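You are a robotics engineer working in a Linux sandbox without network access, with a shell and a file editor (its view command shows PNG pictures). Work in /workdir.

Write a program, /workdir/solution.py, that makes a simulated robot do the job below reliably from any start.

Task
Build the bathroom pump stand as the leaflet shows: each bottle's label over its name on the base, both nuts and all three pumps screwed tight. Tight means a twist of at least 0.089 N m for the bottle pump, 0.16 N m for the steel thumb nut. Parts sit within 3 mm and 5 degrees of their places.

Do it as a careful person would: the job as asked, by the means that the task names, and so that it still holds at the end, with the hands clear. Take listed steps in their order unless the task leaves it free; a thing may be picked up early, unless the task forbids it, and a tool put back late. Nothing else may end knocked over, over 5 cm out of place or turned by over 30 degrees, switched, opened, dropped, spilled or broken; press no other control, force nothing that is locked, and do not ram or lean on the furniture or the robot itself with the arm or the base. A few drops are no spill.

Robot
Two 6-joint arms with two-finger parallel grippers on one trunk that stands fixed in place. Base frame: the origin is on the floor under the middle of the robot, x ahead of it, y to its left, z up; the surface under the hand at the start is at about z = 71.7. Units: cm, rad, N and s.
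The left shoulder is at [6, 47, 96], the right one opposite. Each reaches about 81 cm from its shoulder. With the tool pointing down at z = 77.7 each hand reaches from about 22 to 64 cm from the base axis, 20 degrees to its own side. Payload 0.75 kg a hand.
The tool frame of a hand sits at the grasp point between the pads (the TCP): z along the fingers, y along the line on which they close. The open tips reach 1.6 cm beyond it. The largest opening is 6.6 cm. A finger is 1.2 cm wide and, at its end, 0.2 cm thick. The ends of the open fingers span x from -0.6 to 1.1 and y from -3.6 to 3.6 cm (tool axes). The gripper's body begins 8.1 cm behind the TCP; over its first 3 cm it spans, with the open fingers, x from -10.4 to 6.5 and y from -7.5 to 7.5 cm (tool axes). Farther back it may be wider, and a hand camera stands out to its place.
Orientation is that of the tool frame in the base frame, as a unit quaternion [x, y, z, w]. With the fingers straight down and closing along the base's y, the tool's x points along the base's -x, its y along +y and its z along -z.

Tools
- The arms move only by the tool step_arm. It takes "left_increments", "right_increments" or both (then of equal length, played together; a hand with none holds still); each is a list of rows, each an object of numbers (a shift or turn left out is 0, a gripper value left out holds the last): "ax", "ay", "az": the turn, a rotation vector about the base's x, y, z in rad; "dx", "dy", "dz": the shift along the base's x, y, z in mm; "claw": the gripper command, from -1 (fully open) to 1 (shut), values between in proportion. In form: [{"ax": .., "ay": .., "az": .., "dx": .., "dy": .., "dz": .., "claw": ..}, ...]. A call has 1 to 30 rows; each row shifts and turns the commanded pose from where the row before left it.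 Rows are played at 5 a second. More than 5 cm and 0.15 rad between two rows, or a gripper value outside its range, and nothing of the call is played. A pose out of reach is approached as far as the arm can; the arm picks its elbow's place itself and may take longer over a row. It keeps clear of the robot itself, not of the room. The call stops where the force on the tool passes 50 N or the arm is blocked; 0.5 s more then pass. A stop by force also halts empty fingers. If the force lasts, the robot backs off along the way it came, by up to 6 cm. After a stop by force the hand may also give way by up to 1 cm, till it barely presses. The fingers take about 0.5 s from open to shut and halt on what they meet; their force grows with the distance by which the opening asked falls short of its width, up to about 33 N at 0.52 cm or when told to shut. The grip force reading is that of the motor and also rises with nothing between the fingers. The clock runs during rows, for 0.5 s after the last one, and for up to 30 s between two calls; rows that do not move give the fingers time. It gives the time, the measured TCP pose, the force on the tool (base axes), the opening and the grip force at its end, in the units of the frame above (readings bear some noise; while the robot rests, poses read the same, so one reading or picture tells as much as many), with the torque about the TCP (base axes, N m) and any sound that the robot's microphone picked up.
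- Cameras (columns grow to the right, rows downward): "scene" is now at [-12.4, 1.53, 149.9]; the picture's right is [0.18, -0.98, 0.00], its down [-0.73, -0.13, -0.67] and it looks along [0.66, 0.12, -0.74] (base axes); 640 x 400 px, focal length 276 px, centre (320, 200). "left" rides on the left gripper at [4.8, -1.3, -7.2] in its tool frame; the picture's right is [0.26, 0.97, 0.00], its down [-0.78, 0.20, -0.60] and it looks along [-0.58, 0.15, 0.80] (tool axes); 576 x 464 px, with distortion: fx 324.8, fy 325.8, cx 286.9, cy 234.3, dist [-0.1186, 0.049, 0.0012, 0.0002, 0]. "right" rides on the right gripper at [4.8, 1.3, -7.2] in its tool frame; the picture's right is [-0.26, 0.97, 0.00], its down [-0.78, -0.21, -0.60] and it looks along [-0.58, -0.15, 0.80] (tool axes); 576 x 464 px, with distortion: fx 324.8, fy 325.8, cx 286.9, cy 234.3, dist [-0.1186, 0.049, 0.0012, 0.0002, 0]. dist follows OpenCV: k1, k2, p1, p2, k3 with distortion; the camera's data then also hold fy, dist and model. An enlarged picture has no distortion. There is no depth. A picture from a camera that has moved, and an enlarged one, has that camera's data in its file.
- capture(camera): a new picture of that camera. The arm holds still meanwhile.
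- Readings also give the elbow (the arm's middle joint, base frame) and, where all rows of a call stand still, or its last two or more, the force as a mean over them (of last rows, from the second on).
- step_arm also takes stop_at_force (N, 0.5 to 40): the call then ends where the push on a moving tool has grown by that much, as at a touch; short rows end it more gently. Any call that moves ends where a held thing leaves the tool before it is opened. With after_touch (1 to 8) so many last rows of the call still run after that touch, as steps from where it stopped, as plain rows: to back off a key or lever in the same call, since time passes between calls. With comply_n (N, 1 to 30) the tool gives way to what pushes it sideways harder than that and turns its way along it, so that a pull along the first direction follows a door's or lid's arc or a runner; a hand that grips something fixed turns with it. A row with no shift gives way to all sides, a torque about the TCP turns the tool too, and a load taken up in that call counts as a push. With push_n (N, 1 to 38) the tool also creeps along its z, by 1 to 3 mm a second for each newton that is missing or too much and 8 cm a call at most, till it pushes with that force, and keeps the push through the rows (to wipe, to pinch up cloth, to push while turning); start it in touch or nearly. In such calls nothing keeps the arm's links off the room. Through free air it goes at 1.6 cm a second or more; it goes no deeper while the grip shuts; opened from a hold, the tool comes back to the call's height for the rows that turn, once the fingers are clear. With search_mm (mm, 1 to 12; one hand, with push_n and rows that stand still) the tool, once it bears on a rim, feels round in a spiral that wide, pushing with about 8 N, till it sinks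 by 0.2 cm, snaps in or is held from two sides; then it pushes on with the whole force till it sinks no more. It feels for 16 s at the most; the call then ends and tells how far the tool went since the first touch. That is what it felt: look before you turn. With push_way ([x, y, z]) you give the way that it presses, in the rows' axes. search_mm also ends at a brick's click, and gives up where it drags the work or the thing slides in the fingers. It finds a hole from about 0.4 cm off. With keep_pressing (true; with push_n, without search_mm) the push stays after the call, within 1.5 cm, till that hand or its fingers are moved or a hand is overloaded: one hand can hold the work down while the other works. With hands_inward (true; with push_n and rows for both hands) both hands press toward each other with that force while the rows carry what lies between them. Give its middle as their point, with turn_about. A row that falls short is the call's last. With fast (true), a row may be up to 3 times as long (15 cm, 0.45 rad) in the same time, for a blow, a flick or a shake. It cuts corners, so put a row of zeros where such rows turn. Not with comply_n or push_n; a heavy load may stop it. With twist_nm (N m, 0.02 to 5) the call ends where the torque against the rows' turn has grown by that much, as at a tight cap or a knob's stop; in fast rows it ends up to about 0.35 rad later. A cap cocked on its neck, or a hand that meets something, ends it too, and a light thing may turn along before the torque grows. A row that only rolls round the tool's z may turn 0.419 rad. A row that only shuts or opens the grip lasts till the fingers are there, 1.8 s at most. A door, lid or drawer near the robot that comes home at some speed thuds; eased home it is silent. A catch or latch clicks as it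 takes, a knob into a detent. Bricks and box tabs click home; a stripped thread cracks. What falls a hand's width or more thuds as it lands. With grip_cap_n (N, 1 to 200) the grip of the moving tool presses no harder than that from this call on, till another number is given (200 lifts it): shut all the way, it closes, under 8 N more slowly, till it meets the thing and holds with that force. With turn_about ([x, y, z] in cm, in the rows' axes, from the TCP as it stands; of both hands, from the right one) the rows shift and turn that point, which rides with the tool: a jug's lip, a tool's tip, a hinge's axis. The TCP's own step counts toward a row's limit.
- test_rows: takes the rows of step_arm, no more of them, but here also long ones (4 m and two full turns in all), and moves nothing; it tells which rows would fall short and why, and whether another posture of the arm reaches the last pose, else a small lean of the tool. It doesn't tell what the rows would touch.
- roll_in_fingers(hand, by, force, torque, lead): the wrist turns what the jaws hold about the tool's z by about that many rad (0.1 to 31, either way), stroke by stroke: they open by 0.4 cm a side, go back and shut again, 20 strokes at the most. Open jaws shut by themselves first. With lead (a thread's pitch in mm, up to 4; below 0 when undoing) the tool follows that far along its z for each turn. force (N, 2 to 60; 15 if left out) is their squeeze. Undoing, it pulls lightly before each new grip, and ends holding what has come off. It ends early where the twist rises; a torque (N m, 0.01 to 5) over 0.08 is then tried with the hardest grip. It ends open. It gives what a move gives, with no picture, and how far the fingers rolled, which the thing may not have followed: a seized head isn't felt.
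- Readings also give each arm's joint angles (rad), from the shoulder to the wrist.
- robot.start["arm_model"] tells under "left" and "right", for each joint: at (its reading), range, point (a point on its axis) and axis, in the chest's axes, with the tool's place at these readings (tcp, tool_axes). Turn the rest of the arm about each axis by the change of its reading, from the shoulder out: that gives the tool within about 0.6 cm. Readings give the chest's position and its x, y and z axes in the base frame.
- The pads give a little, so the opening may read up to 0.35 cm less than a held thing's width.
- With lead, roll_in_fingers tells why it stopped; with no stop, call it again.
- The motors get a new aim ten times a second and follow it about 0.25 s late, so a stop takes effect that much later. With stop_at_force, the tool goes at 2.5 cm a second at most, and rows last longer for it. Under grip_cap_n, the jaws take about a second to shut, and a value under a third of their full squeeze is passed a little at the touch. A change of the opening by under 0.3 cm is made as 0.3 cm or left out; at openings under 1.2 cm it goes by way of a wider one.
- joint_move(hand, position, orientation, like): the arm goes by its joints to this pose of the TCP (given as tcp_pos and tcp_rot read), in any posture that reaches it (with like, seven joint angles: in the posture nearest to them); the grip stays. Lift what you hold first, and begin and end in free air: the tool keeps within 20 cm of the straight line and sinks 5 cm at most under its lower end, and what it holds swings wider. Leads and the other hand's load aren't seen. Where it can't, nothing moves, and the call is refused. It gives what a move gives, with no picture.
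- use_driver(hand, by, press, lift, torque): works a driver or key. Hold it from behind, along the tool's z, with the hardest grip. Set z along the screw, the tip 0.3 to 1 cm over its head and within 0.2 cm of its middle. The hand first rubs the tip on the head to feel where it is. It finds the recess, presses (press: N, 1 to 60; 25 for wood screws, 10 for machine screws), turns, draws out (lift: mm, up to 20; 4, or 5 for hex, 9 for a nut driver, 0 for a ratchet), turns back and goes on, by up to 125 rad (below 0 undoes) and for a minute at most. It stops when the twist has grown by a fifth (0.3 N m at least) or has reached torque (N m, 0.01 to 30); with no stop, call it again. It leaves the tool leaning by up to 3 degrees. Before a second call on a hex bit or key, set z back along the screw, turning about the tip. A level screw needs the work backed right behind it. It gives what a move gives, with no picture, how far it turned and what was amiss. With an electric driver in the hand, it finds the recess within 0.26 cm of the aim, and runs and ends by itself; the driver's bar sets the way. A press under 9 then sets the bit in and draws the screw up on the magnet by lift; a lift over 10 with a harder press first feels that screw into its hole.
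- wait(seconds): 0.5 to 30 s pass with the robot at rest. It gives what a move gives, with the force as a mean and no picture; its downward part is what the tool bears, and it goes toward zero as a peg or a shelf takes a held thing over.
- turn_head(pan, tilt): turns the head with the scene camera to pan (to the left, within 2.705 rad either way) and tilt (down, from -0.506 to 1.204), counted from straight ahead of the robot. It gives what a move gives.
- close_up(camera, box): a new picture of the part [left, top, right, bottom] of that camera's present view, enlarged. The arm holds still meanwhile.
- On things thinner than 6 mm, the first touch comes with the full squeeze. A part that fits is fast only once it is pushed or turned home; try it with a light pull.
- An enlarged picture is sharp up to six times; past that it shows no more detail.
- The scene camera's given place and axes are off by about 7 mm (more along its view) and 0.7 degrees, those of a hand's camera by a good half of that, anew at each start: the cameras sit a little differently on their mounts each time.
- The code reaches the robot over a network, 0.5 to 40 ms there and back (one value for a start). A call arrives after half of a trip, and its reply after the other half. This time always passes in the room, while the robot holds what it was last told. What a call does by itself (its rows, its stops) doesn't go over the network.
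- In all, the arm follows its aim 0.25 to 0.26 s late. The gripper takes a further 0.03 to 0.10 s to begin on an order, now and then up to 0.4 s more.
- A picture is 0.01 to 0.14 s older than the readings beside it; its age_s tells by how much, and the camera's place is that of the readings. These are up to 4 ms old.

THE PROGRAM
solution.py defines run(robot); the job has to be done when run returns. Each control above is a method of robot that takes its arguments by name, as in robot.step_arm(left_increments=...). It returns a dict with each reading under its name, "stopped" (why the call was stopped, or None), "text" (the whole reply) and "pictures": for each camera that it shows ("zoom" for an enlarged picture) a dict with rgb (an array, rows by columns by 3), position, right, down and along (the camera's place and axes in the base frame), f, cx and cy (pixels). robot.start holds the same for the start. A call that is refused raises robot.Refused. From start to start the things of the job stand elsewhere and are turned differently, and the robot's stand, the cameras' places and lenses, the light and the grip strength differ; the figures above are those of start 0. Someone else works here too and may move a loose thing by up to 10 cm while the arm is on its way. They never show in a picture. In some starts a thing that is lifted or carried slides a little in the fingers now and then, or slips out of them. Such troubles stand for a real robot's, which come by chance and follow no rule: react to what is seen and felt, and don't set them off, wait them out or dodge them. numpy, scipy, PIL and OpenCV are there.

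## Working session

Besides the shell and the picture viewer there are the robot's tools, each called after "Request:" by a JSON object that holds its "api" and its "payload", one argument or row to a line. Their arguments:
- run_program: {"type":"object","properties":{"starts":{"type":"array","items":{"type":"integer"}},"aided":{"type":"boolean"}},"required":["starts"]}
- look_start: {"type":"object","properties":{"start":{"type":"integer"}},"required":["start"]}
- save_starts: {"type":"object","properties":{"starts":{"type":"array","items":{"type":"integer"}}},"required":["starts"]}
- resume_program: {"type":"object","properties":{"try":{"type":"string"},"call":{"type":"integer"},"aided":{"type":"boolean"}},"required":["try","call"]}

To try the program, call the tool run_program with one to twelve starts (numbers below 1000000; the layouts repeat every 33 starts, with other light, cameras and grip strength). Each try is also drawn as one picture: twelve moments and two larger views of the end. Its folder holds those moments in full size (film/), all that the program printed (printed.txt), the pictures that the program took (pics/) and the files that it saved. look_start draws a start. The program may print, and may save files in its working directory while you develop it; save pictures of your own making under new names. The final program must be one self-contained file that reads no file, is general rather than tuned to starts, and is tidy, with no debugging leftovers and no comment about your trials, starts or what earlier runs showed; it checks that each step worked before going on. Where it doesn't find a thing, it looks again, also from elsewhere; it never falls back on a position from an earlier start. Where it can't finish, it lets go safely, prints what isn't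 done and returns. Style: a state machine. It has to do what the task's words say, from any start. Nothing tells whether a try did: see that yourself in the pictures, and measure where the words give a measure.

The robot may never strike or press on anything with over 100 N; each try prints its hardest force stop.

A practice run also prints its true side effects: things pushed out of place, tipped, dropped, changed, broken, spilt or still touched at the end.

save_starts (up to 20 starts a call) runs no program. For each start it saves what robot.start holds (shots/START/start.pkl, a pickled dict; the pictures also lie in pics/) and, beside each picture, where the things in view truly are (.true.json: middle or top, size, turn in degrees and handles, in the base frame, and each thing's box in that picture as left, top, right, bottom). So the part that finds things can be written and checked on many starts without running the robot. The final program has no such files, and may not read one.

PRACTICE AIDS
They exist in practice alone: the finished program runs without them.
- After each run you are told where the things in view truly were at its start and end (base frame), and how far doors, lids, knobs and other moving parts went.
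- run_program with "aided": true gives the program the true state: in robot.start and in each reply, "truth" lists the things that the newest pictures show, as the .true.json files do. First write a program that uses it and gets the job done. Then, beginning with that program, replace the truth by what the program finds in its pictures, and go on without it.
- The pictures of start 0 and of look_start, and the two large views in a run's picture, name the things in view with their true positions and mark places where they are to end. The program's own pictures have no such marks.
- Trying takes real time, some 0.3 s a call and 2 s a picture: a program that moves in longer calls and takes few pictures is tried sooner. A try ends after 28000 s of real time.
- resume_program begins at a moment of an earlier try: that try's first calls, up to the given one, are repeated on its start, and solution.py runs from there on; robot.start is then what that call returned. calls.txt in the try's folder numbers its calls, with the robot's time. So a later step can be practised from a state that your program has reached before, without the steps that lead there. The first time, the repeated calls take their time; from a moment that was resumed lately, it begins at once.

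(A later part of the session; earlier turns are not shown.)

```bash
cd /workdir && wc -l src/*
```

```text
   267 src/a_geometry.py
   174 src/b_parts.py
   180 src/c_view.py
   122 src/d_search.py
   362 src/e_arm.py
   253 src/f_world.py
   398 src/g_plan.py
   647 src/h_eyes.py
   556 src/i_job.py
  2959 total
```

```bash
cd /workdir && cat src/g_plan.py
```

```text
# ---------------------------------------------------------------------------------------------
# Planning grasps and ways
# ---------------------------------------------------------------------------------------------

FREE, TIGHT = 2.0, 0.15
PARK = np.array([-0.9, -0.6, 2.05, 0.0, 1.7, 0.0])
TIP_CORNERS = np.c_[box_corners((-0.15, -0.65, 1.0), (0.87, 0.65, 1.6)), np.ones(8)]
PALM_CORNERS = np.c_[PALM.corners, np.ones(32)]
# The play that the joints need for aiming a part at the stand.
STAND_PLAY = np.array([0.05, 0.07, 0.15, 0.05, 0.05, 0.08, 0.03])
# How far a thing is lifted straight up to come free of the stand.
DRAW = {"bottle": 3.0, "plate": 3.2, "nut": 1.6, "pump": 11.3, "holder": 0.8}

# A grasp: the tool's pose in the thing's frame, the width between the pads, and if it suits the stand.
Grasp = collections.namedtuple("Grasp", "tool width cost mounts", defaults=(0.0, True))
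Load = collections.namedtuple("Load", "thing grasp body origin")
# A visit takes or leaves a thing at a pose. Its two ways are shifts that lead out to free air.
Visit = collections.namedtuple("Visit", "arm grasp where slot opening empty_way loaded_way cost")


def pinches(point, width, depth, closings, leans, cost=0.0, pad=PAD_X, cant=0.0):
    """Grasps round a point, closing across the thing's z and leaning about the line of closing."""
    return [Grasp(pose(point) @ turn_z(2 * PI * k / closings) @ turn_x(cant) @ turn_y(PI + lean)
                  @ shift(-pad, 0, -depth), width, cost + 0.8 * abs(lean) + 12 * abs(cant))
            for k in range(closings) for lean in sorted({s * rad(a) for a in leans for s in (-1, 1)})]


@functools.lru_cache(None)
def grasps_of(name):
    """The grasps of a kind of thing in which the fingers touch it with their pads alone."""
    if name == "bottle":
        found = (pinches((0, 0, 10.2), 2 * BOTTLE_HALF, 0.7, 4, (0, 20, 45, 65, 90))
                 + pinches((0, 0, 12.6), 2 * NECK_RADIUS, 1.0, 24, (0, 20, 40, 55), 0.6))
        found += [grasp._replace(mounts=False) for z, cost in ((6, 1), (2.5, 2))
                  for grasp in pinches((0, 0, z), 2 * BOTTLE_HALF, 0.7, 4, (45, 65, 90, 115, 135), cost)]
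    elif name == "plate":
        found = [grasp for x in (0, -3.1, 3.1, -6, 6, -9, 9, -11.5, 11.5) for cant in (0, -0.13, 0.13, -0.26, 0.26)
                 for grasp in pinches((x, 0, 0.25), 4.8, 1.1 - 1.4 * abs(cant), 2, (0, 15, 30, 42),
                                      0.4 * abs(x) + max(abs(x) - 6, 0), cant=cant)]
        found += [grasp for x in (0, -3.1, 3.1) for grasp in pinches((x, 0, 0.4), 4.8, 1.37, 2, (0,), 4 + abs(x))]
    elif name == "holder":
        found = [grasp for x in (0, -2, 2, -4, 4) for cant in (0, -0.15, 0.15)
                 for grasp in pinches((x, 0, 10.3), 5.0, 0.7 - 2.5 * abs(cant), 2, (0, 15, 30, 45), 0.6 * abs(x), cant=cant)]
        found += [grasp for x in (-10.65, 10.65) for grasp in pinches((x, 0, 5), 5.0, 0.7, 2, (60, 90, 120), 2)
                  if grasp.tool[0, 2] * x < 0]
    elif name == "nut":
        found = (pinches((0, 0, 0.9), 2 * NUT_RADIUS, 1.0, 24, (0,), pad=0)
                 + pinches((0, 0, 0.95), 2 * NUT_RADIUS, 1.1, 24, (20, 40, 55), 0.3))
        found += [grasp._replace(mounts=False) for grasp in pinches((0, 0, 0.6), 2 * NUT_RADIUS, 1.2, 12, (140, 180))]
    else:
        found = pinches((0, 0, 0.8), 2 * COLLAR_RADIUS, 1.0, 24, (105, 120, 140), -1)
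        for z, width, cost in ((-1.25, 1.12, 1), (-4.5, 0.44, 3), (-8, 0.44, 4)):
            found += pinches((0, 0, z), width, 1.0, 24, (40, 65, 90, 115, 140), cost)
        found += [Grasp(turn @ shift(1.15, 0, 0.8) @ turn_y(-PI / 2) @ turn_z(s * PI / 2) @ shift(-PAD_X, 0, -1.2),
                        COLLAR_TOP, 3.5) for turn in turned(EYE, 2 * PI, PI / 12) for s in (-1, 1)]
        found = [grasp._replace(mounts=False) for grasp in found]
        found += pinches((0, 0, 0.8), 2 * COLLAR_RADIUS, 1.0, 24, (30, 45, 60, 75, 90), -0.4)
    body = KINDS[name].shape.solid
    return [g for g in found if fingers_solid(round(g.width + 0.5, 1)).at(g.tool).gap(body, 0.3) > 0.12]


class Planner:
    def __init__(self, arms, world):
        self.arms, self.world = arms, world

    def room(self, arm, q, opening, obstacles, limit=FREE, load=None, floor=None):
        """The least room round the hand, the forearm and the load, up to a limit."""
        parts = list(zip(arm.parts(q, opening), (0, 0.6, 0.8)))
        if load:
            parts.append((load.body.at(arm.forward(q) @ inv(load.grasp.tool)), 0))
        for part, margin in parts:
            height = part.low[2] - margin - (self.world.table if floor is None else floor)
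            limit = min(limit, height if height < TIGHT else max(1, height - 1))
            for obstacle in obstacles:
                limit = min(limit, part.gap(obstacle, max(limit, 0) + margin + 0.01) - margin)
        return limit

    def _walk(self, arm, tool, offsets, opening, obstacles, floor, least, carried):
        """Yields for one shift of the hand after another its room, and if all is free there, till it is barred."""
        joints = arm.inverse(np.array([pose(offset) @ tool for offset in offsets]))
        for offset, q, usable in zip(offsets, joints, arm.passable(joints) & (arm.slack(joints).min(1) > least - 0.12)):
            room = free = self.room(arm, q, opening, obstacles, floor=floor) if usable else -np.inf
            if room < least:
                return
            if carried:
                solid = carried[0].at(pose(offset))
                gaps = np.array([solid.gap(obstacle, FREE) for obstacle in obstacles])
                if (gaps < carried[1]).any():
                    return
                free = min(room, gaps.min(), solid.low[2] - floor - 1)
            yield room, free >= FREE

    def way_out(self, arm, tool, opening, obstacles, floor, least=TIGHT, lift=0.0, carried=None):
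        """The shifts that lead the hand up by lift and on to free air, with their cost; or None.

        carried is the solid in the hand, with the gap that it has to keep from each obstacle.
        """
        setting = opening, obstacles, floor, least
        rise = spaced((0, 0, 0), UP * lift, 0.4 if lift < 1 else 1.2)
        rooms = [room for room, _ in self._walk(arm, tool, rise, *setting, carried if lift < 1 else None)]
        if len(rooms) < len(rise):
            return None
        back, home = -tool[:3, 2], unit((arm.shoulder - tool[:3, 3]) * (1, 1, 0))
        directions = [(0, UP), (0.3, back)] if carried else [(0, back), (0.3, UP)]
        directions.append((0.5, unit(UP + 0.5 * home)))
        if carried or least < 0:
            level = [turn_z(angle)[:3, :3] @ home for angle in rad([0, 30, -30, 60, -60, 90, -90, 135, -135, 180])]
            directions += [(0.8, way) for way in level] + [(1.0, unit(way + 0.7 * UP)) for way in level]
        best = None
        for extra, direction in directions:
            offsets = rise[-1] + np.outer((0.5, 1, 1.6, 2.3, *np.arange(3, 24, 1.3)), direction)
            tightest = min(rooms)
            for offset, (room, free) in zip(offsets, self._walk(arm, tool, offsets, *setting, carried)):
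                tightest = min(tightest, room)
                cost = extra + 3 * max(0, 1 - tightest) ** 2 + 0.02 * norm(offset)
                if best and cost > best[1] - 0.1:
                    break
                if free:
                    best = ([rise[-1], offset] if lift else [offset]), cost
                    break
        return best

    def visit(self, arm, thing, grasp, where, slot=None, bold=False):
        """How the arm gets to and from the thing at this pose, or None. Bold, it may nudge small parts."""
        tool, solid = where @ grasp.tool, self.world.body(thing).at(where)
        small = [t for t in self.world.nuts + self.world.pumps if bold and t.slot is None]
        others, floor = self.world.solids(thing, *small), min(self.world.table, solid.low[2])
        q, least = arm.inverse(tool), 0 if bold else TIGHT
        openings = [min(FULL_OPENING, grasp.width + play) for play in (2.2, 1.4, 0.8)]
        rooms = [self.room(arm, q, opening, others + [solid], floor=floor) for opening in openings]
        opening = openings[int(np.argmax(rooms))]
        empty = max(rooms) >= least and self.way_out(arm, tool, opening, others + [solid], floor, least)
        if not empty:
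            return None
        if self.world.on_stand(where):
            lifts, gaps = [DRAW[thing.kind.name]], 0.6
        else:
            lifts, gaps = [0.8, 0], np.array([solid.gap(other, 0.5) for other in others]) - (0.3 if bold else 0.06)
        for extra, lift in enumerate(lifts):
            loaded = self.way_out(arm, tool, grasp.width, others, floor, least, lift, (solid, gaps))
            if loaded:
                return Visit(arm, grasp, where, slot, opening, empty[0], loaded[0], empty[1] + loaded[1] + extra)
        return None

    def strains(self, poses, grasps, lift):
        """For each pose, and each grasp by each arm, the strain of being there and a little above."""
        tools, widths, costs, mounts = (np.array(column) for column in zip(*grasps))
        result = np.full((len(poses), len(self.arms), len(grasps)), np.inf)
        for row, where in zip(result, poses):
            placed = where @ tools
            tips = (placed[:, 2] @ TIP_CORNERS.T).min(1) - np.abs(placed[:, 2, 1]) * widths / 2
            fits = np.minimum(tips, (placed[:, 2] @ PALM_CORNERS.T).min(1) - 0.6) > self.world.table - 0.1
            play = STAND_PLAY if self.world.on_stand(where) else 0.03
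            if self.world.on_stand(where):
                fits &= mounts
            both = np.array([placed[fits], shift(z=lift) @ placed[fits]])
            for cells, arm in zip(row, self.arms):
                cells[fits] = arm.strain(arm.inverse(both), play).max(0) + costs[fits]
        return result.reshape(len(poses), -1)

    def can_take(self, thing):
        grasps = grasps_of(thing.kind.name)
        strains = self.strains([thing.pose], grasps, 0.8)[0]
        hands = list(itertools.product(self.arms, grasps))
        return any(self.visit(hands[k][0], thing, hands[k][1], thing.pose) for k in strains.argsort() if strains[k] < 20)

    def blockers(self, thing):
        """The loose things that have to go before this one can be taken, the nearest first."""
        movable = self.world.loose + [self.world.holder]
        gaps = {t: thing.solid.gap(t.solid, 18) for t in movable if t.solid and t is not thing}
        result = sorted((t for t in gaps if gaps[t] < 18), key=lambda t: (t is not self.world.holder, -gaps[t]))
        for spared in [None] + result:
            with self.world.supposing(gone=[t for t in result if t is not spared]):
                free = self.can_take(thing)
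            if free:
                result = [t for t in result if t is not spared]
            elif spared is None:
                return []
        return sorted(result, key=gaps.get)

    def route(self, thing, bearer=None, aside=None, bold=False):
        """The first two visits of the easiest way to bring a thing to its slot, or None.

        It may be put down and taken anew twice on its way. bearer is the arm that already holds
        it. With aside it first has to go to a place on the table that this function accepts.
        """
        grasps = grasps_of(thing.kind.name) + ([bearer.load.grasp] if bearer else [])
        stops = functools.partial(Stops, self, thing, grasps, bold)
        slots, extra = self.world.slots(thing)
        origin = stops([thing.pose], [0], 0.8)
        goal = stops([self.world.base.pose @ slot for slot in slots], extra, DRAW[thing.kind.name] + 1, slots)
        if bearer:
            origin.begin_in(bearer)
        visits = None if aside else cheapest_visits([origin, goal])
        if visits or not (bearer or bold or self.can_take(thing)):
            return visits
        spots, extra = self.world.spots(thing, bearer.load.origin if bearer else thing.pose)
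        if not spots:
            return None
        table = stops(spots, extra, 3.0)
        if not aside:
            return cheapest_visits([origin, table, goal]) or cheapest_visits([origin, table, table, goal])
        for _ in range(40):
            visits = cheapest_visits([origin, table, goal]) or cheapest_visits([origin, table])
            if not visits or aside(visits[1].where):
                return visits
            table.shun(visits[1].where)
        return None

    def escape(self, arm):
        """The shifts that lead from where the hand is to free air without getting tighter, or None."""
        tool, load = arm.tool, arm.load
        others = self.world.solids(load and load.thing)
        least = min(-0.1, self.room(arm, arm.q, arm.opening, others) - 0.2)
        lift, carried = 0, None
        if load:
            where = tool @ inv(load.grasp.tool)
            solid = load.body.at(where)
            carried = solid, np.array([solid.gap(other, 0.5) for other in others]) - 0.2
            if self.world.on_stand(where):
                seat = self.world.base.pose @ self.world.slots(load.thing)[0][0]
                lift = max(1, seat[2, 3] + DRAW[load.thing.kind.name] - where[2, 3])
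        found = self.way_out(arm, tool, arm.opening, others, self.world.table, least, lift, carried)
        return found and found[0]

    def travel(self, arm, goal, margin=4.0):
        """Joint angles, from the arm's own to the goal, between which it can glide, or None."""
        obstacles, opening = self.world.solids(arm.load and arm.load.thing), arm.opening
        ends = [arm.q, goal]
        places = [arm.forward(q)[:3, 3] for q in ends]
        rooms = [self.room(arm, q, opening, obstacles, margin, arm.load) - 0.4 for q in ends]

        def roomy(q):
            place = arm.forward(q)[:3, 3]
            need = min(margin, *(room + 0.12 * norm(place - end) for room, end in zip(rooms, places)))
            return self.room(arm, q, opening, obstacles, need, arm.load) >= need

        vias = [arm.solve(shift(z=z) @ arm.forward(q)) for q in ends for z in (4, 10)]
        for q, share in itertools.product(ends + [np.mean(ends, 0)], (0.2, 0.5, 1)):
            vias.append(q + share * (np.array([0, -0.45, 1.7, 0, 0, 0]) - q) * (0, 1, 1, 0, 0, 0))
        vias += [np.r_[q[0], -0.45, 1.7, 0, 1.5, q[5] / 2] for q in ends]
        scatter = np.random.default_rng(0).normal(size=(90, 6)) * np.outer(np.linspace(0.05, 0.3, 90), (1, 1, 1, 2, 2, 2))
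        nodes, least = list(ends), np.minimum(arm.slack(arm.q), 0) - 0.05

        @functools.lru_cache(None)
        def open_between(a, b):
            path = arm.sweep(nodes[a], nodes[b], 2.0, 0.12)[:-1]
            return all((arm.slack(q) > least).all() and roomy(q) for k in (0, 2, 1, 3) for q in path[k::4])

        for batch in (vias, np.vstack([q + scatter for q in ends])):
            nodes += [q for q in batch if q is not None and (arm.slack(q) > 0).all() and roomy(q)]
            scaled = np.array(nodes) * (1.5, 1.5, 1, 0.6, 0.6, 0.5)
            path = shortest_open_path(0.3 + norm(scaled[:, None] - scaled, axis=2), open_between)
            if path:
                return [nodes[k] for k in path]
        return None

    def stroke(self, thing, thread, turns, rise):
        """The best grip from above for one of these clockwise turns of a mounted thing, or None.

        Gives a visit, and the least and the most turn that the hand can make from it.
        """
        angles, options, opening = np.arange(-59, 60) * 0.1, [], thread.width + 1.4
        swings = np.array([nudged(thing.pose, np.r_[0, 0, 0, -angle * UP]) for angle in angles])
        for arm, closing, lean in itertools.product(self.arms, thread.closings, rad([0, -7, 7, -14, 14, -22, 22])):
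            tool = shift(z=thread.height - 1) @ turn_z(closing) @ turn_y(PI + lean) @ shift(-PAD_X, 0, -1)
            joints = arm.inverse(swings @ tool)
            strain = np.maximum(arm.strain(joints), arm.strain(arm.inverse(shift(z=rise) @ swings @ tool)))
            if np.isfinite(strain[59]):
                barred = ~np.isfinite(strain) | ~(np.abs(joints - joints[59])[:, 5] < np.abs(angles) + 0.5)
                span = [way * 0.1 * (np.argmax(np.r_[barred[59::way], True]) - 1) for way in (-1, 1)]
                for turn, angle in zip(turns, np.clip(turns, *span)):
                    cost = (25 * abs(lean) + abs(turn - angle) + 0.1 * abs(turn) + strain[59 + int(5 * angle)]
                            + 0.5 * norm(arm.q[:3] - joints[59, :3]))
                    if abs(angle) >= min(0.45, abs(turn)):
                        options.append((cost, arm, Grasp(tool, thread.width), angle, span))
        for _, arm, grasp, angle, span in sorted(options, key=lambda option: option[0])[:12]:
            ways = [self.way_out(arm, swings[k] @ grasp.tool, opening, obstacles, self.world.table)
                    for k, obstacles in ((59, self.world.solids()), (59 + int(10 * angle), self.world.solids(thing)))]
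            if all(ways):
                return Visit(arm, grasp, thing.pose, thing.slot, opening, ways[0][0], [rise * UP], 0), span
        return None

    def viewpoint(self, arm, points, distance, others, wish, margin=3.0):
        """Joint angles from which the hand's camera sees these points well, or None.

        wish gives a cost for each direction toward the camera and each posture.
        """
        middle = points.mean(0)
        sights = np.array([pose(middle) @ turn_z(azimuth) @ turn_y(PI + tilt) @ shift(z=-distance * farther)
                           for farther in (1, 1.3, 1.7) for tilt in rad([14, 30, 46, 60, 70])
                           for azimuth in np.arange(12) * PI / 6 + 6 * tilt])
        eyes = sights[:, :3, 3]
        rolls = np.array([roll @ turn_x(-0.31) @ inv(arm.camera_mount) for roll in turned(EYE, 2 * PI, PI / 8)])
        joints = arm.inverse(sights[:, None] @ rolls)
        moves = np.abs(joints - arm.q) @ (0.3, 0.3, 0.3, 0.15, 0.15, 0.12)
        costs = (0.5 * arm.strain(joints) + np.nan_to_num(moves + wish(unit(eyes - middle)[:, None], joints))
                 + 2.5 * (norm(eyes - middle, axis=1, keepdims=True) / distance - 1))
        obstacles, tested = self.world.solids(), set()
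        for _ in range(600):
            row, column = np.unravel_index(costs.argmin(), costs.shape)
            if costs[row, column] > 30:
                break
            if row not in tested:
                tested.add(row)
                hidden = np.any([solid.hides(points, eyes[row]) for solid in others], 0).mean()
                costs[row] += 6 * hidden if hidden < 0.85 else np.inf
            elif self.room(arm, joints[row, column], arm.opening, obstacles, margin) < margin:
                costs[row, column] = np.inf
            else:
                return joints[row, column]
        return None


class Stops:
    """Poses at which a thing may be taken or left, with a cost for each pose (row) and each hand (column).

    A hand is an arm with a grasp. The costs begin as guesses and are put right as visits are tried.
    """

    def __init__(self, planner, thing, grasps, bold, poses, extra, lift, slots=None):
        self.planner, self.thing, self.bold, self.poses, self.slots = planner, thing, bold, np.array(poses), slots
        self.hands, self.visits = list(itertools.product(planner.arms, grasps)), {}
        self.sides = np.array([arm.sign for arm, _ in self.hands])
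        self.costs = planner.strains(poses, grasps, lift) + np.c_[extra]

    def begin_in(self, bearer):
        self.costs[0] = [0 if arm is bearer and grasp is bearer.load.grasp else np.inf for arm, grasp in self.hands]
        self.visits[0, self.costs.argmin()] = None

    def try_visit(self, row, column):
        """Plans one visit. If it is hard, that arm's other visits to the same spot of table get dearer."""
        arm, grasp = self.hands[column]
        visit = self.planner.visit(arm, self.thing, grasp, self.poses[row], self.slots and self.slots[row], self.bold)
        self.visits[row, column] = visit
        self.costs[row, column] += 0.7 * visit.cost - 0.5 if visit else np.inf
        near = norm(self.poses[:, :2, 3] - self.poses[row, :2, 3], axis=1) < 3
        if not (self.slots or near.all()):
            self.costs[np.ix_(near, self.sides == arm.sign)] += 0.04 * min(visit.cost, 2) if visit else 0.08

    def shun(self, where):
        """Bars this pose, and makes those like it dearer."""
        apart = norm((self.poses - where) * (8, 8, 8, 1), axis=(1, 2))
        self.costs += np.c_[np.where(apart > 0, 1.5 * np.exp(-apart / 10), np.inf)]


def cheapest_visits(stages):
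    """The first two visits of the cheapest chain that leads through one of each of these stops, or None."""
    links = [np.flatnonzero(np.isfinite(before.costs).any(0) & np.isfinite(after.costs).any(0))
             for before, after in zip(stages, stages[1:])]
    for _ in range(1500 if all(map(len, links)) else 0):
        chain = cheapest_chain(stages, links)
        untried = [(stops, row, column) for stops, row, column in chain if (row, column) not in stops.visits]
        if not untried:
            return [stops.visits[row, column] for stops, row, column in chain[:2]] or None
        stops, row, column = min(untried, key=lambda entry: len(entry[0].poses))
        stops.try_visit(row, column)
    return None


def cheapest_chain(stages, links):
    """Picks a row at each of the stops, and from the columns of each link one that leads to the next.

    Gives (stops, row, column) for both ends of each link, or nothing if every chain is barred.
    """
    totals, choices = np.zeros(len(stages[0].poses)), []
    for before, after, columns in zip(stages, stages[1:], links):
        leaving = totals[:, None] + before.costs[:, columns]
        arriving = leaving.min(0) + after.costs[:, columns]
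        totals = arriving.min(1)
        choices.append((before, after, columns, leaving, arriving))
    row, chain = totals.argmin(), []
    if not np.isfinite(totals[row]):
        return []
    for before, after, columns, leaving, arriving in reversed(choices):
        k = arriving[row].argmin()
        source = leaving[:, k].argmin()
        chain = [(before, source, columns[k]), (after, row, columns[k])] + chain
        row = source
    return chain


def shortest_open_path(lengths, is_open):
    """The shortest chain of open links from node 0 to node 1, or None."""
    for _ in range(900):
        totals, before = dijkstra(lengths, indices=0, return_predecessors=True)
        if np.isinf(totals[1]):
            break
        path = [1]
        while path[0]:
            path.insert(0, before[path[0]])
        shut = next((link for link in sorted(zip(path, path[1:]), key=min) if not is_open(*link)), None)
        if not shut:
            return path
        lengths[shut] = np.inf
    return None
```

```bash
cd /workdir && cat src/f_world.py
```

```text
# ---------------------------------------------------------------------------------------------
# What is known about the things on the table
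# ---------------------------------------------------------------------------------------------

ZONE = ((19, -64), (82, 70))
SEAT, NUT_SEAT, NUT_TRAVEL, PUMP_SEAT, PUMP_TRAVEL = 0.8, POST_TOP + PLATE_THICKNESS, 0.62, 12.85, 0.8
FINISHED_STAND = Solid.around([box_corners((-12.8, -3.35, 0), (12.8, 3.35, POCKET_FLOOR)),
                               box_corners((-12.8, -2.6, 0), (12.8, 2.6, 14)),
                               box_corners((-7.8, -3, 14), (7.8, 1.5, PUMP_SEAT + PUMP_TOP))], 1.0)
UPRIGHT, LOOSE = (0.6, 0.6, 0.2, 0.01, 0.01, 0.1), (0.6, 0.6, 0.6, 0.15, 0.15, 0.15)


def pump_lying(height, lean=0.0):
    return shift(z=height) @ turn_y(PI / 2 + lean) @ shift(z=-0.8) @ turn_z(PI)


def nut_on_rim(lean=0.0):
    return shift(z=NUT_RADIUS + 0.4 * lean) @ turn_y(PI / 2 + lean) @ shift(z=-0.9)


def is_perched(slot):
    """Tells whether a pump at this pose on the base hangs on the rim of its bottle's neck."""
    return slot[2, 2] > 0.95 and slot[2, 3] + 3 * norm(slot[:2, 2]) > PUMP_SEAT + PUMP_TRAVEL + 0.6


class Kind:
    """A sort of thing: how it looks and how it may rest on the table.

    rests holds groups of resting poses, the likeliest first, in which its patterns are sought. A fit
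    counts from the given quality on, and the thing is looked at from the given distance.
    """

    def __init__(self, name, shape, quality, distance, *rests, sketch=None, patterns=None):
        self.name, self.shape, self.sketch, self.patterns = name, shape, sketch or shape, patterns or [shape]
        self.quality, self.distance, self.rests = quality, distance, rests

    def spread(self, where):
        """How far a pose found by the search may be off."""
        tilted = self.name != "holder" and abs(where[2, 2]) < 0.998
        return LOOSE if self.name == "pump" or tilted else UPRIGHT


EYE, NUT_FLIPPED = np.eye(4), shift(z=NUT_TOP) @ turn_x(PI)
NUT_FALLEN = [NUT_FLIPPED] + turned(nut_on_rim(), 2 * PI, 0.22) + turned(shift(z=0.56) @ turn_y(0.84), 2 * PI, 0.3)
KINDS = {kind.name: kind for kind in (
    Kind("leaflet", LEAFLET, 0.68, 45, turned(turn_z(-2.7), 2.3, 0.025)),
    Kind("holder", HOLDER, 0.62, 40,
         turned(EYE, PI, 0.06) + turned(shift(z=11.25) @ turn_y(PI / 2) @ shift(z=-5.35), 2 * PI, 0.1),
         turned(shift(z=4.47) @ turn_x(1.76), 2 * PI, 0.06) + turned(shift(z=10.7) @ turn_x(PI), PI, 0.06)),
    Kind("base", BASE, 0.6, 36, turned(EYE, PI, 0.045)),
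    Kind("plate", PLATE, 0.7, 34, turned(shift(z=REST_HEIGHT), PI, 0.045), turned(EYE, PI, 0.045),
         [rest for tilt in (turn_y(0.07), turn_x(0.35)) for rest in turned(shift(z=0.85) @ tilt, 2 * PI, 0.05)]),
    Kind("bottle", BOTTLE, 0.62, 28, turned(EYE, PI / 2, 0.17),
         [rest for height, lean in ((2.3, 0), (3.8, 0.3), (3.8, -0.2))
          for rest in turned(shift(z=height) @ turn_y(PI / 2 + lean) @ shift(z=-6), 2 * PI, 0.09)],
         patterns=[bottle_shape(creases=True)]),
    Kind("nut", NUT, 0.74, 21, [EYE], [shift(z=0.6)], NUT_FALLEN),
    Kind("pump", PUMP, 0.58, 27, [rest for height in (1.42, 2.05) for rest in turned(pump_lying(height), 2 * PI, 0.05)],
         [rest for height, lean in ((2.8, 0), (1.5, 0.15), (1.9, -0.15), (2.9, 0.17), (2.6, -0.2))
          for rest in turned(pump_lying(height, lean), 2 * PI, 0.06)],
         sketch=pump_shape(sketch=True), patterns=[pump_shape(sketch=True, tube_tone=tone) for tone in (1, -1)]))}

# How a part may sit, from its slot, if it has got stuck on its way in.
ASKEW = {"bottle": [shift(z=rise) @ turn @ turn_x(lean) @ turn.T for turn in turned(EYE, 2 * PI, PI / 8)
                    for rise, lean in ((0.1, 0.06), (0.2, 0.11), (1.5, 0.1), (1.3, 0.2))] + [shift(z=1.6)],
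         "plate": [shift(z=rise) @ turn_y(lean) for rise, lean in ((1.7, 0), (2.2, 0), (0.9, 0.075), (0.9, -0.075))]}


class Thing:
    """A thing on the table. Its pose is None while it is lost; slot is its pose on the base."""

    def __init__(self, kind, name=None):
        self.kind, self.name = KINDS[kind], name or kind
        self.last_pose, self.unexplored, self.warmth, self.moves = None, 1.0, 0.0, 0
        self.twisted, self.caught = 0.0, False
        self.lose()

    def lose(self):
        self.pose, self.solid = None, None
        self.doubt()

    def doubt(self):
        """Keeps no more of what is known about the thing than roughly where it is."""
        self.slot, self.examined, self.tight = None, False, False
        self.front_known = self.kind.name != "bottle"

    def set_pose(self, where):
        self.pose, self.last_pose, self.solid = where, where, self.kind.shape.solid.at(where)

    @property
    def shape(self):
        return LABELLED_BOTTLE if self.kind.name == "bottle" and self.front_known else self.kind.shape

    @property
    def done(self):
        return self.slot is not None and (self.tight or self.kind.name in ("bottle", "plate"))


class World:
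    def __init__(self, shoulder_height):
        self.table, self.deck, self.rest = 72.0, DECK.at(shift(z=shoulder_height)), None
        self.leaflet, self.holder, self.base, self.plate = (Thing(n) for n in ("leaflet", "holder", "base", "plate"))
        self.bottles = [Thing("bottle", name + " bottle") for name in ("body wash", "conditioner", "shampoo")]
        self.nuts, self.pumps = [Thing("nut") for _ in range(2)], [Thing("pump") for _ in range(3)]
        self.steps = [self.bottles, [self.plate], self.nuts, self.pumps]
        self.parts = sum(self.steps, [])
        self.things = [self.leaflet, self.holder, self.base] + self.parts
        self.pockets, self.holder_home = [POCKET_PITCH, 0, -POCKET_PITCH], None
        xs, ys = (np.arange(low + 2, high, 2.0) for low, high in zip(*ZONE))
        self.grid, self.grid_shape = np.array(list(itertools.product(xs, ys, [0.0]))), (len(xs), len(ys))
        self.unseen, self.bare = np.ones(len(self.grid)), np.zeros(len(self.grid), bool)

    def shrunk(self, marks):
        """Marks on the grid as a table, without those at the rim of a marked area."""
        return cv2.erode(marks.reshape(self.grid_shape).astype(np.uint8), np.ones((3, 3)))

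    def solids(self, *left_out):
        left_out += tuple(self.riders()) if self.holder in left_out else ()
        things = [t.solid for t in self.things if t.solid and t not in left_out]
        return things + [self.deck] + ([self.rest] if self.rest else [])

    @property
    def mounted(self):
        return [t for t in self.parts if t.slot is not None]

    @property
    def loose(self):
        return [t for t in self.parts if t.slot is None and t.solid]

    @property
    def holder_away(self):
        if self.holder_home is None or self.holder.pose is None:
            return self.holder_home is not None
        return norm(difference(self.holder.pose, self.holder_home) * (1, 1, 1, 10, 10, 10)) > 2.5

    @property
    def deck_gap(self):
        """The room between the robot's deck and the plate's place on the stand."""
        return PLATE.solid.at(self.base.pose).low[0] - self.deck.high[0]

    def riders(self):
        """The small parts that lie in the holder and go where it goes."""
        small = [t for t in self.nuts + self.pumps if t.solid and self.holder.solid]
        return [t for t in small
                if (np.abs(put(inv(self.holder.pose) @ t.pose, (0, 0, 0.8)) - 5 * UP) < (10.5, 4.6, 4.2)).all()]

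    def body(self, thing):
        """The solid that moves with a thing, in its own frame."""
        if thing is not self.holder:
            return thing.kind.shape.solid
        pieces = [put(inv(thing.pose) @ t.pose, piece) for t in self.riders() for piece in t.kind.shape.pieces]
        return Solid.around(HOLDER.pieces + pieces, HOLDER.step)

    def move(self, thing, where):
        """Moves a thing together with what is on it."""
        for rider in self.riders() if thing is self.holder else []:
            rider.set_pose(where @ inv(thing.pose) @ rider.pose)
        for part in self.mounted if thing is self.base else []:
            part.set_pose(where @ part.slot)
        thing.set_pose(where)

    def mount(self, thing, slot):
        thing.slot, thing.examined = slot, True
        thing.set_pose(self.base.pose @ slot)

    @contextlib.contextmanager
    def supposing(self, moved=(), gone=(), finished=False):
        """Within this, some things are moved or gone, and the stand may be as good as finished."""
        saved = [dict(vars(t)) for t in self.things]
        for thing, where in moved:
            self.move(thing, where)
        for thing in gone:
            thing.solid = None
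        if finished:
            self.base.solid = FINISHED_STAND.at(self.base.pose)
        try:
            yield
        finally:
            for thing, state in zip(self.things, saved):
                vars(thing).update(state)

    def stand(self):
        """The shape of the base with the bottles and the plate that are on it, and those things."""
        members = [t for t in self.mounted if t.kind.name in ("bottle", "plate")]
        return Shape.joined([(BASE, EYE)] + [(t.kind.shape, t.slot) for t in members]), members + [self.base]

    def slots(self, thing):
        """The poses, in the base's frame, in which this thing may be let go, with a cost for each."""
        if thing is self.holder:
            return [inv(self.base.pose) @ (thing.pose if self.holder_home is None else self.holder_home)], [0]
        if thing in self.bottles:
            return [shift(self.pockets[self.bottles.index(thing)], 0, SEAT)], [0]
        if thing is self.plate:
            return [shift(z=POST_TOP) @ turn_z(yaw) for yaw in (0, PI)], [0, 0]
        if thing in self.nuts:
            places, z = (-POST_X, POST_X), NUT_SEAT + NUT_TRAVEL
        else:
            places, z = self.pockets, PUMP_SEAT + PUMP_TRAVEL
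        taken = [t.slot[0, 3] for t in self.mounted if t.kind is thing.kind and t is not thing]
        slots = [shift(x, 0, z) @ turn for x in places if all(abs(x - other) > 1 for other in taken)
                 for turn in turned(EYE, 2 * PI, PI / 12)]
        return slots, [0.08 * abs(slot[0, 3]) + 0.3 * (slot[0, 0] < 0.99) for slot in slots]

    def slot_at(self, thing, where):
        """The slot in which a thing seen at this pose sits, or None."""
        local, lean = inv(self.base.last_pose) @ where, 0.05 if thing in self.bottles else 0.09
        off = 0.5 if thing in self.pumps else 0.35
        for slot in self.slots(thing)[0]:
            if thing in self.pumps and is_perched(local) and norm(local[:2, 3] - slot[:2, 3]) < 1:
                return local
            if thing in self.nuts + self.pumps:
                height = np.clip(local[2, 3], NUT_SEAT if thing in self.nuts else PUMP_SEAT, slot[2, 3])
                slot = shift(slot[0, 3], 0, height) @ turn_z(heading(local[:3, 0]))
            if (np.abs(difference(local, slot)) < (off, off, off, lean, lean, 0.08)).all():
                return slot
        return None

    def on_stand(self, where):
        """Tells whether a thing at this pose stands in the base or sits on it."""
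        x, y, z = put(inv(self.base.last_pose), where[:3, 3])
        return abs(x) < POST_X + 1 and abs(y) < 1 and z > 0.3 and where[2, 2] > 0.95

    def spots(self, thing, origin):
        """The poses on bare table in which a thing that lay at origin may be put down, with a cost for each."""
        def same_side_up(lying, step):
            return max((lying @ turn for turn in turned(EYE, 2 * PI, step)), key=lambda m: m[2, :3] @ origin[2, :3])

        rests = [same_side_up(pump_lying(COLLAR_RADIUS) @ shift(z=2), PI / 12) if thing in self.pumps else EYE]
        if thing in self.bottles and origin[2, 2] < 0.7:
            rests.append(same_side_up(shift(z=BOTTLE_HALF) @ turn_y(PI / 2) @ shift(z=-7), PI / 2))
        if thing in self.nuts and origin[2, 2] < -0.5:
            rests += [nut_on_rim(0.17) @ turn for turn in turned(EYE, 2 * PI, PI / 6)]
        if thing is self.holder:
            rests = [pose((0, 0, origin[2, 3] - HOLDER.solid.at(origin).low[2]), origin[:3, :3])]
        turns = [turn for rest in rests for turn in turned(rest, 2 * PI, PI / 2 if thing in self.nuts else PI / 6)]
        body, others = self.body(thing), self.solids(thing)
        outlines = [body.at(turn).points[::len(body.points) // 50] for turn in turns]
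        vacated = thing.solid.distance(self.grid + UP * (self.table + 0.3)) < 2.5
        bare = self.shrunk(self.bare | vacated)
        poses, costs, berth = [], [], 38 if thing is self.holder else 0
        for x, y in itertools.product(np.arange(25, 62, 4), np.arange(-60, 58, 4)):
            for turn, outline in zip(turns, outlines):
                points = outline + (x, y, self.table)
                cells = np.round((points - self.grid[0])[:, :2] / 2).astype(int)
                if (cells >= 0).all() and (cells < bare.shape).all() and bare[tuple(cells.T)].all():
                    low, high = points.min(0) - 6, points.max(0) + 6
                    gap = min([6] + [o.distance(points).min() for o in others if (high > o.low).all() and (low < o.high).all()])
                    if gap > 2:
                        poses.append(shift(x, y, self.table) @ turn)
                        costs.append(0.3 * (6 - gap) + 0.02 * abs(norm((x, y) - self.base.pose[:2, 3]) - berth))
        return poses, costs
```

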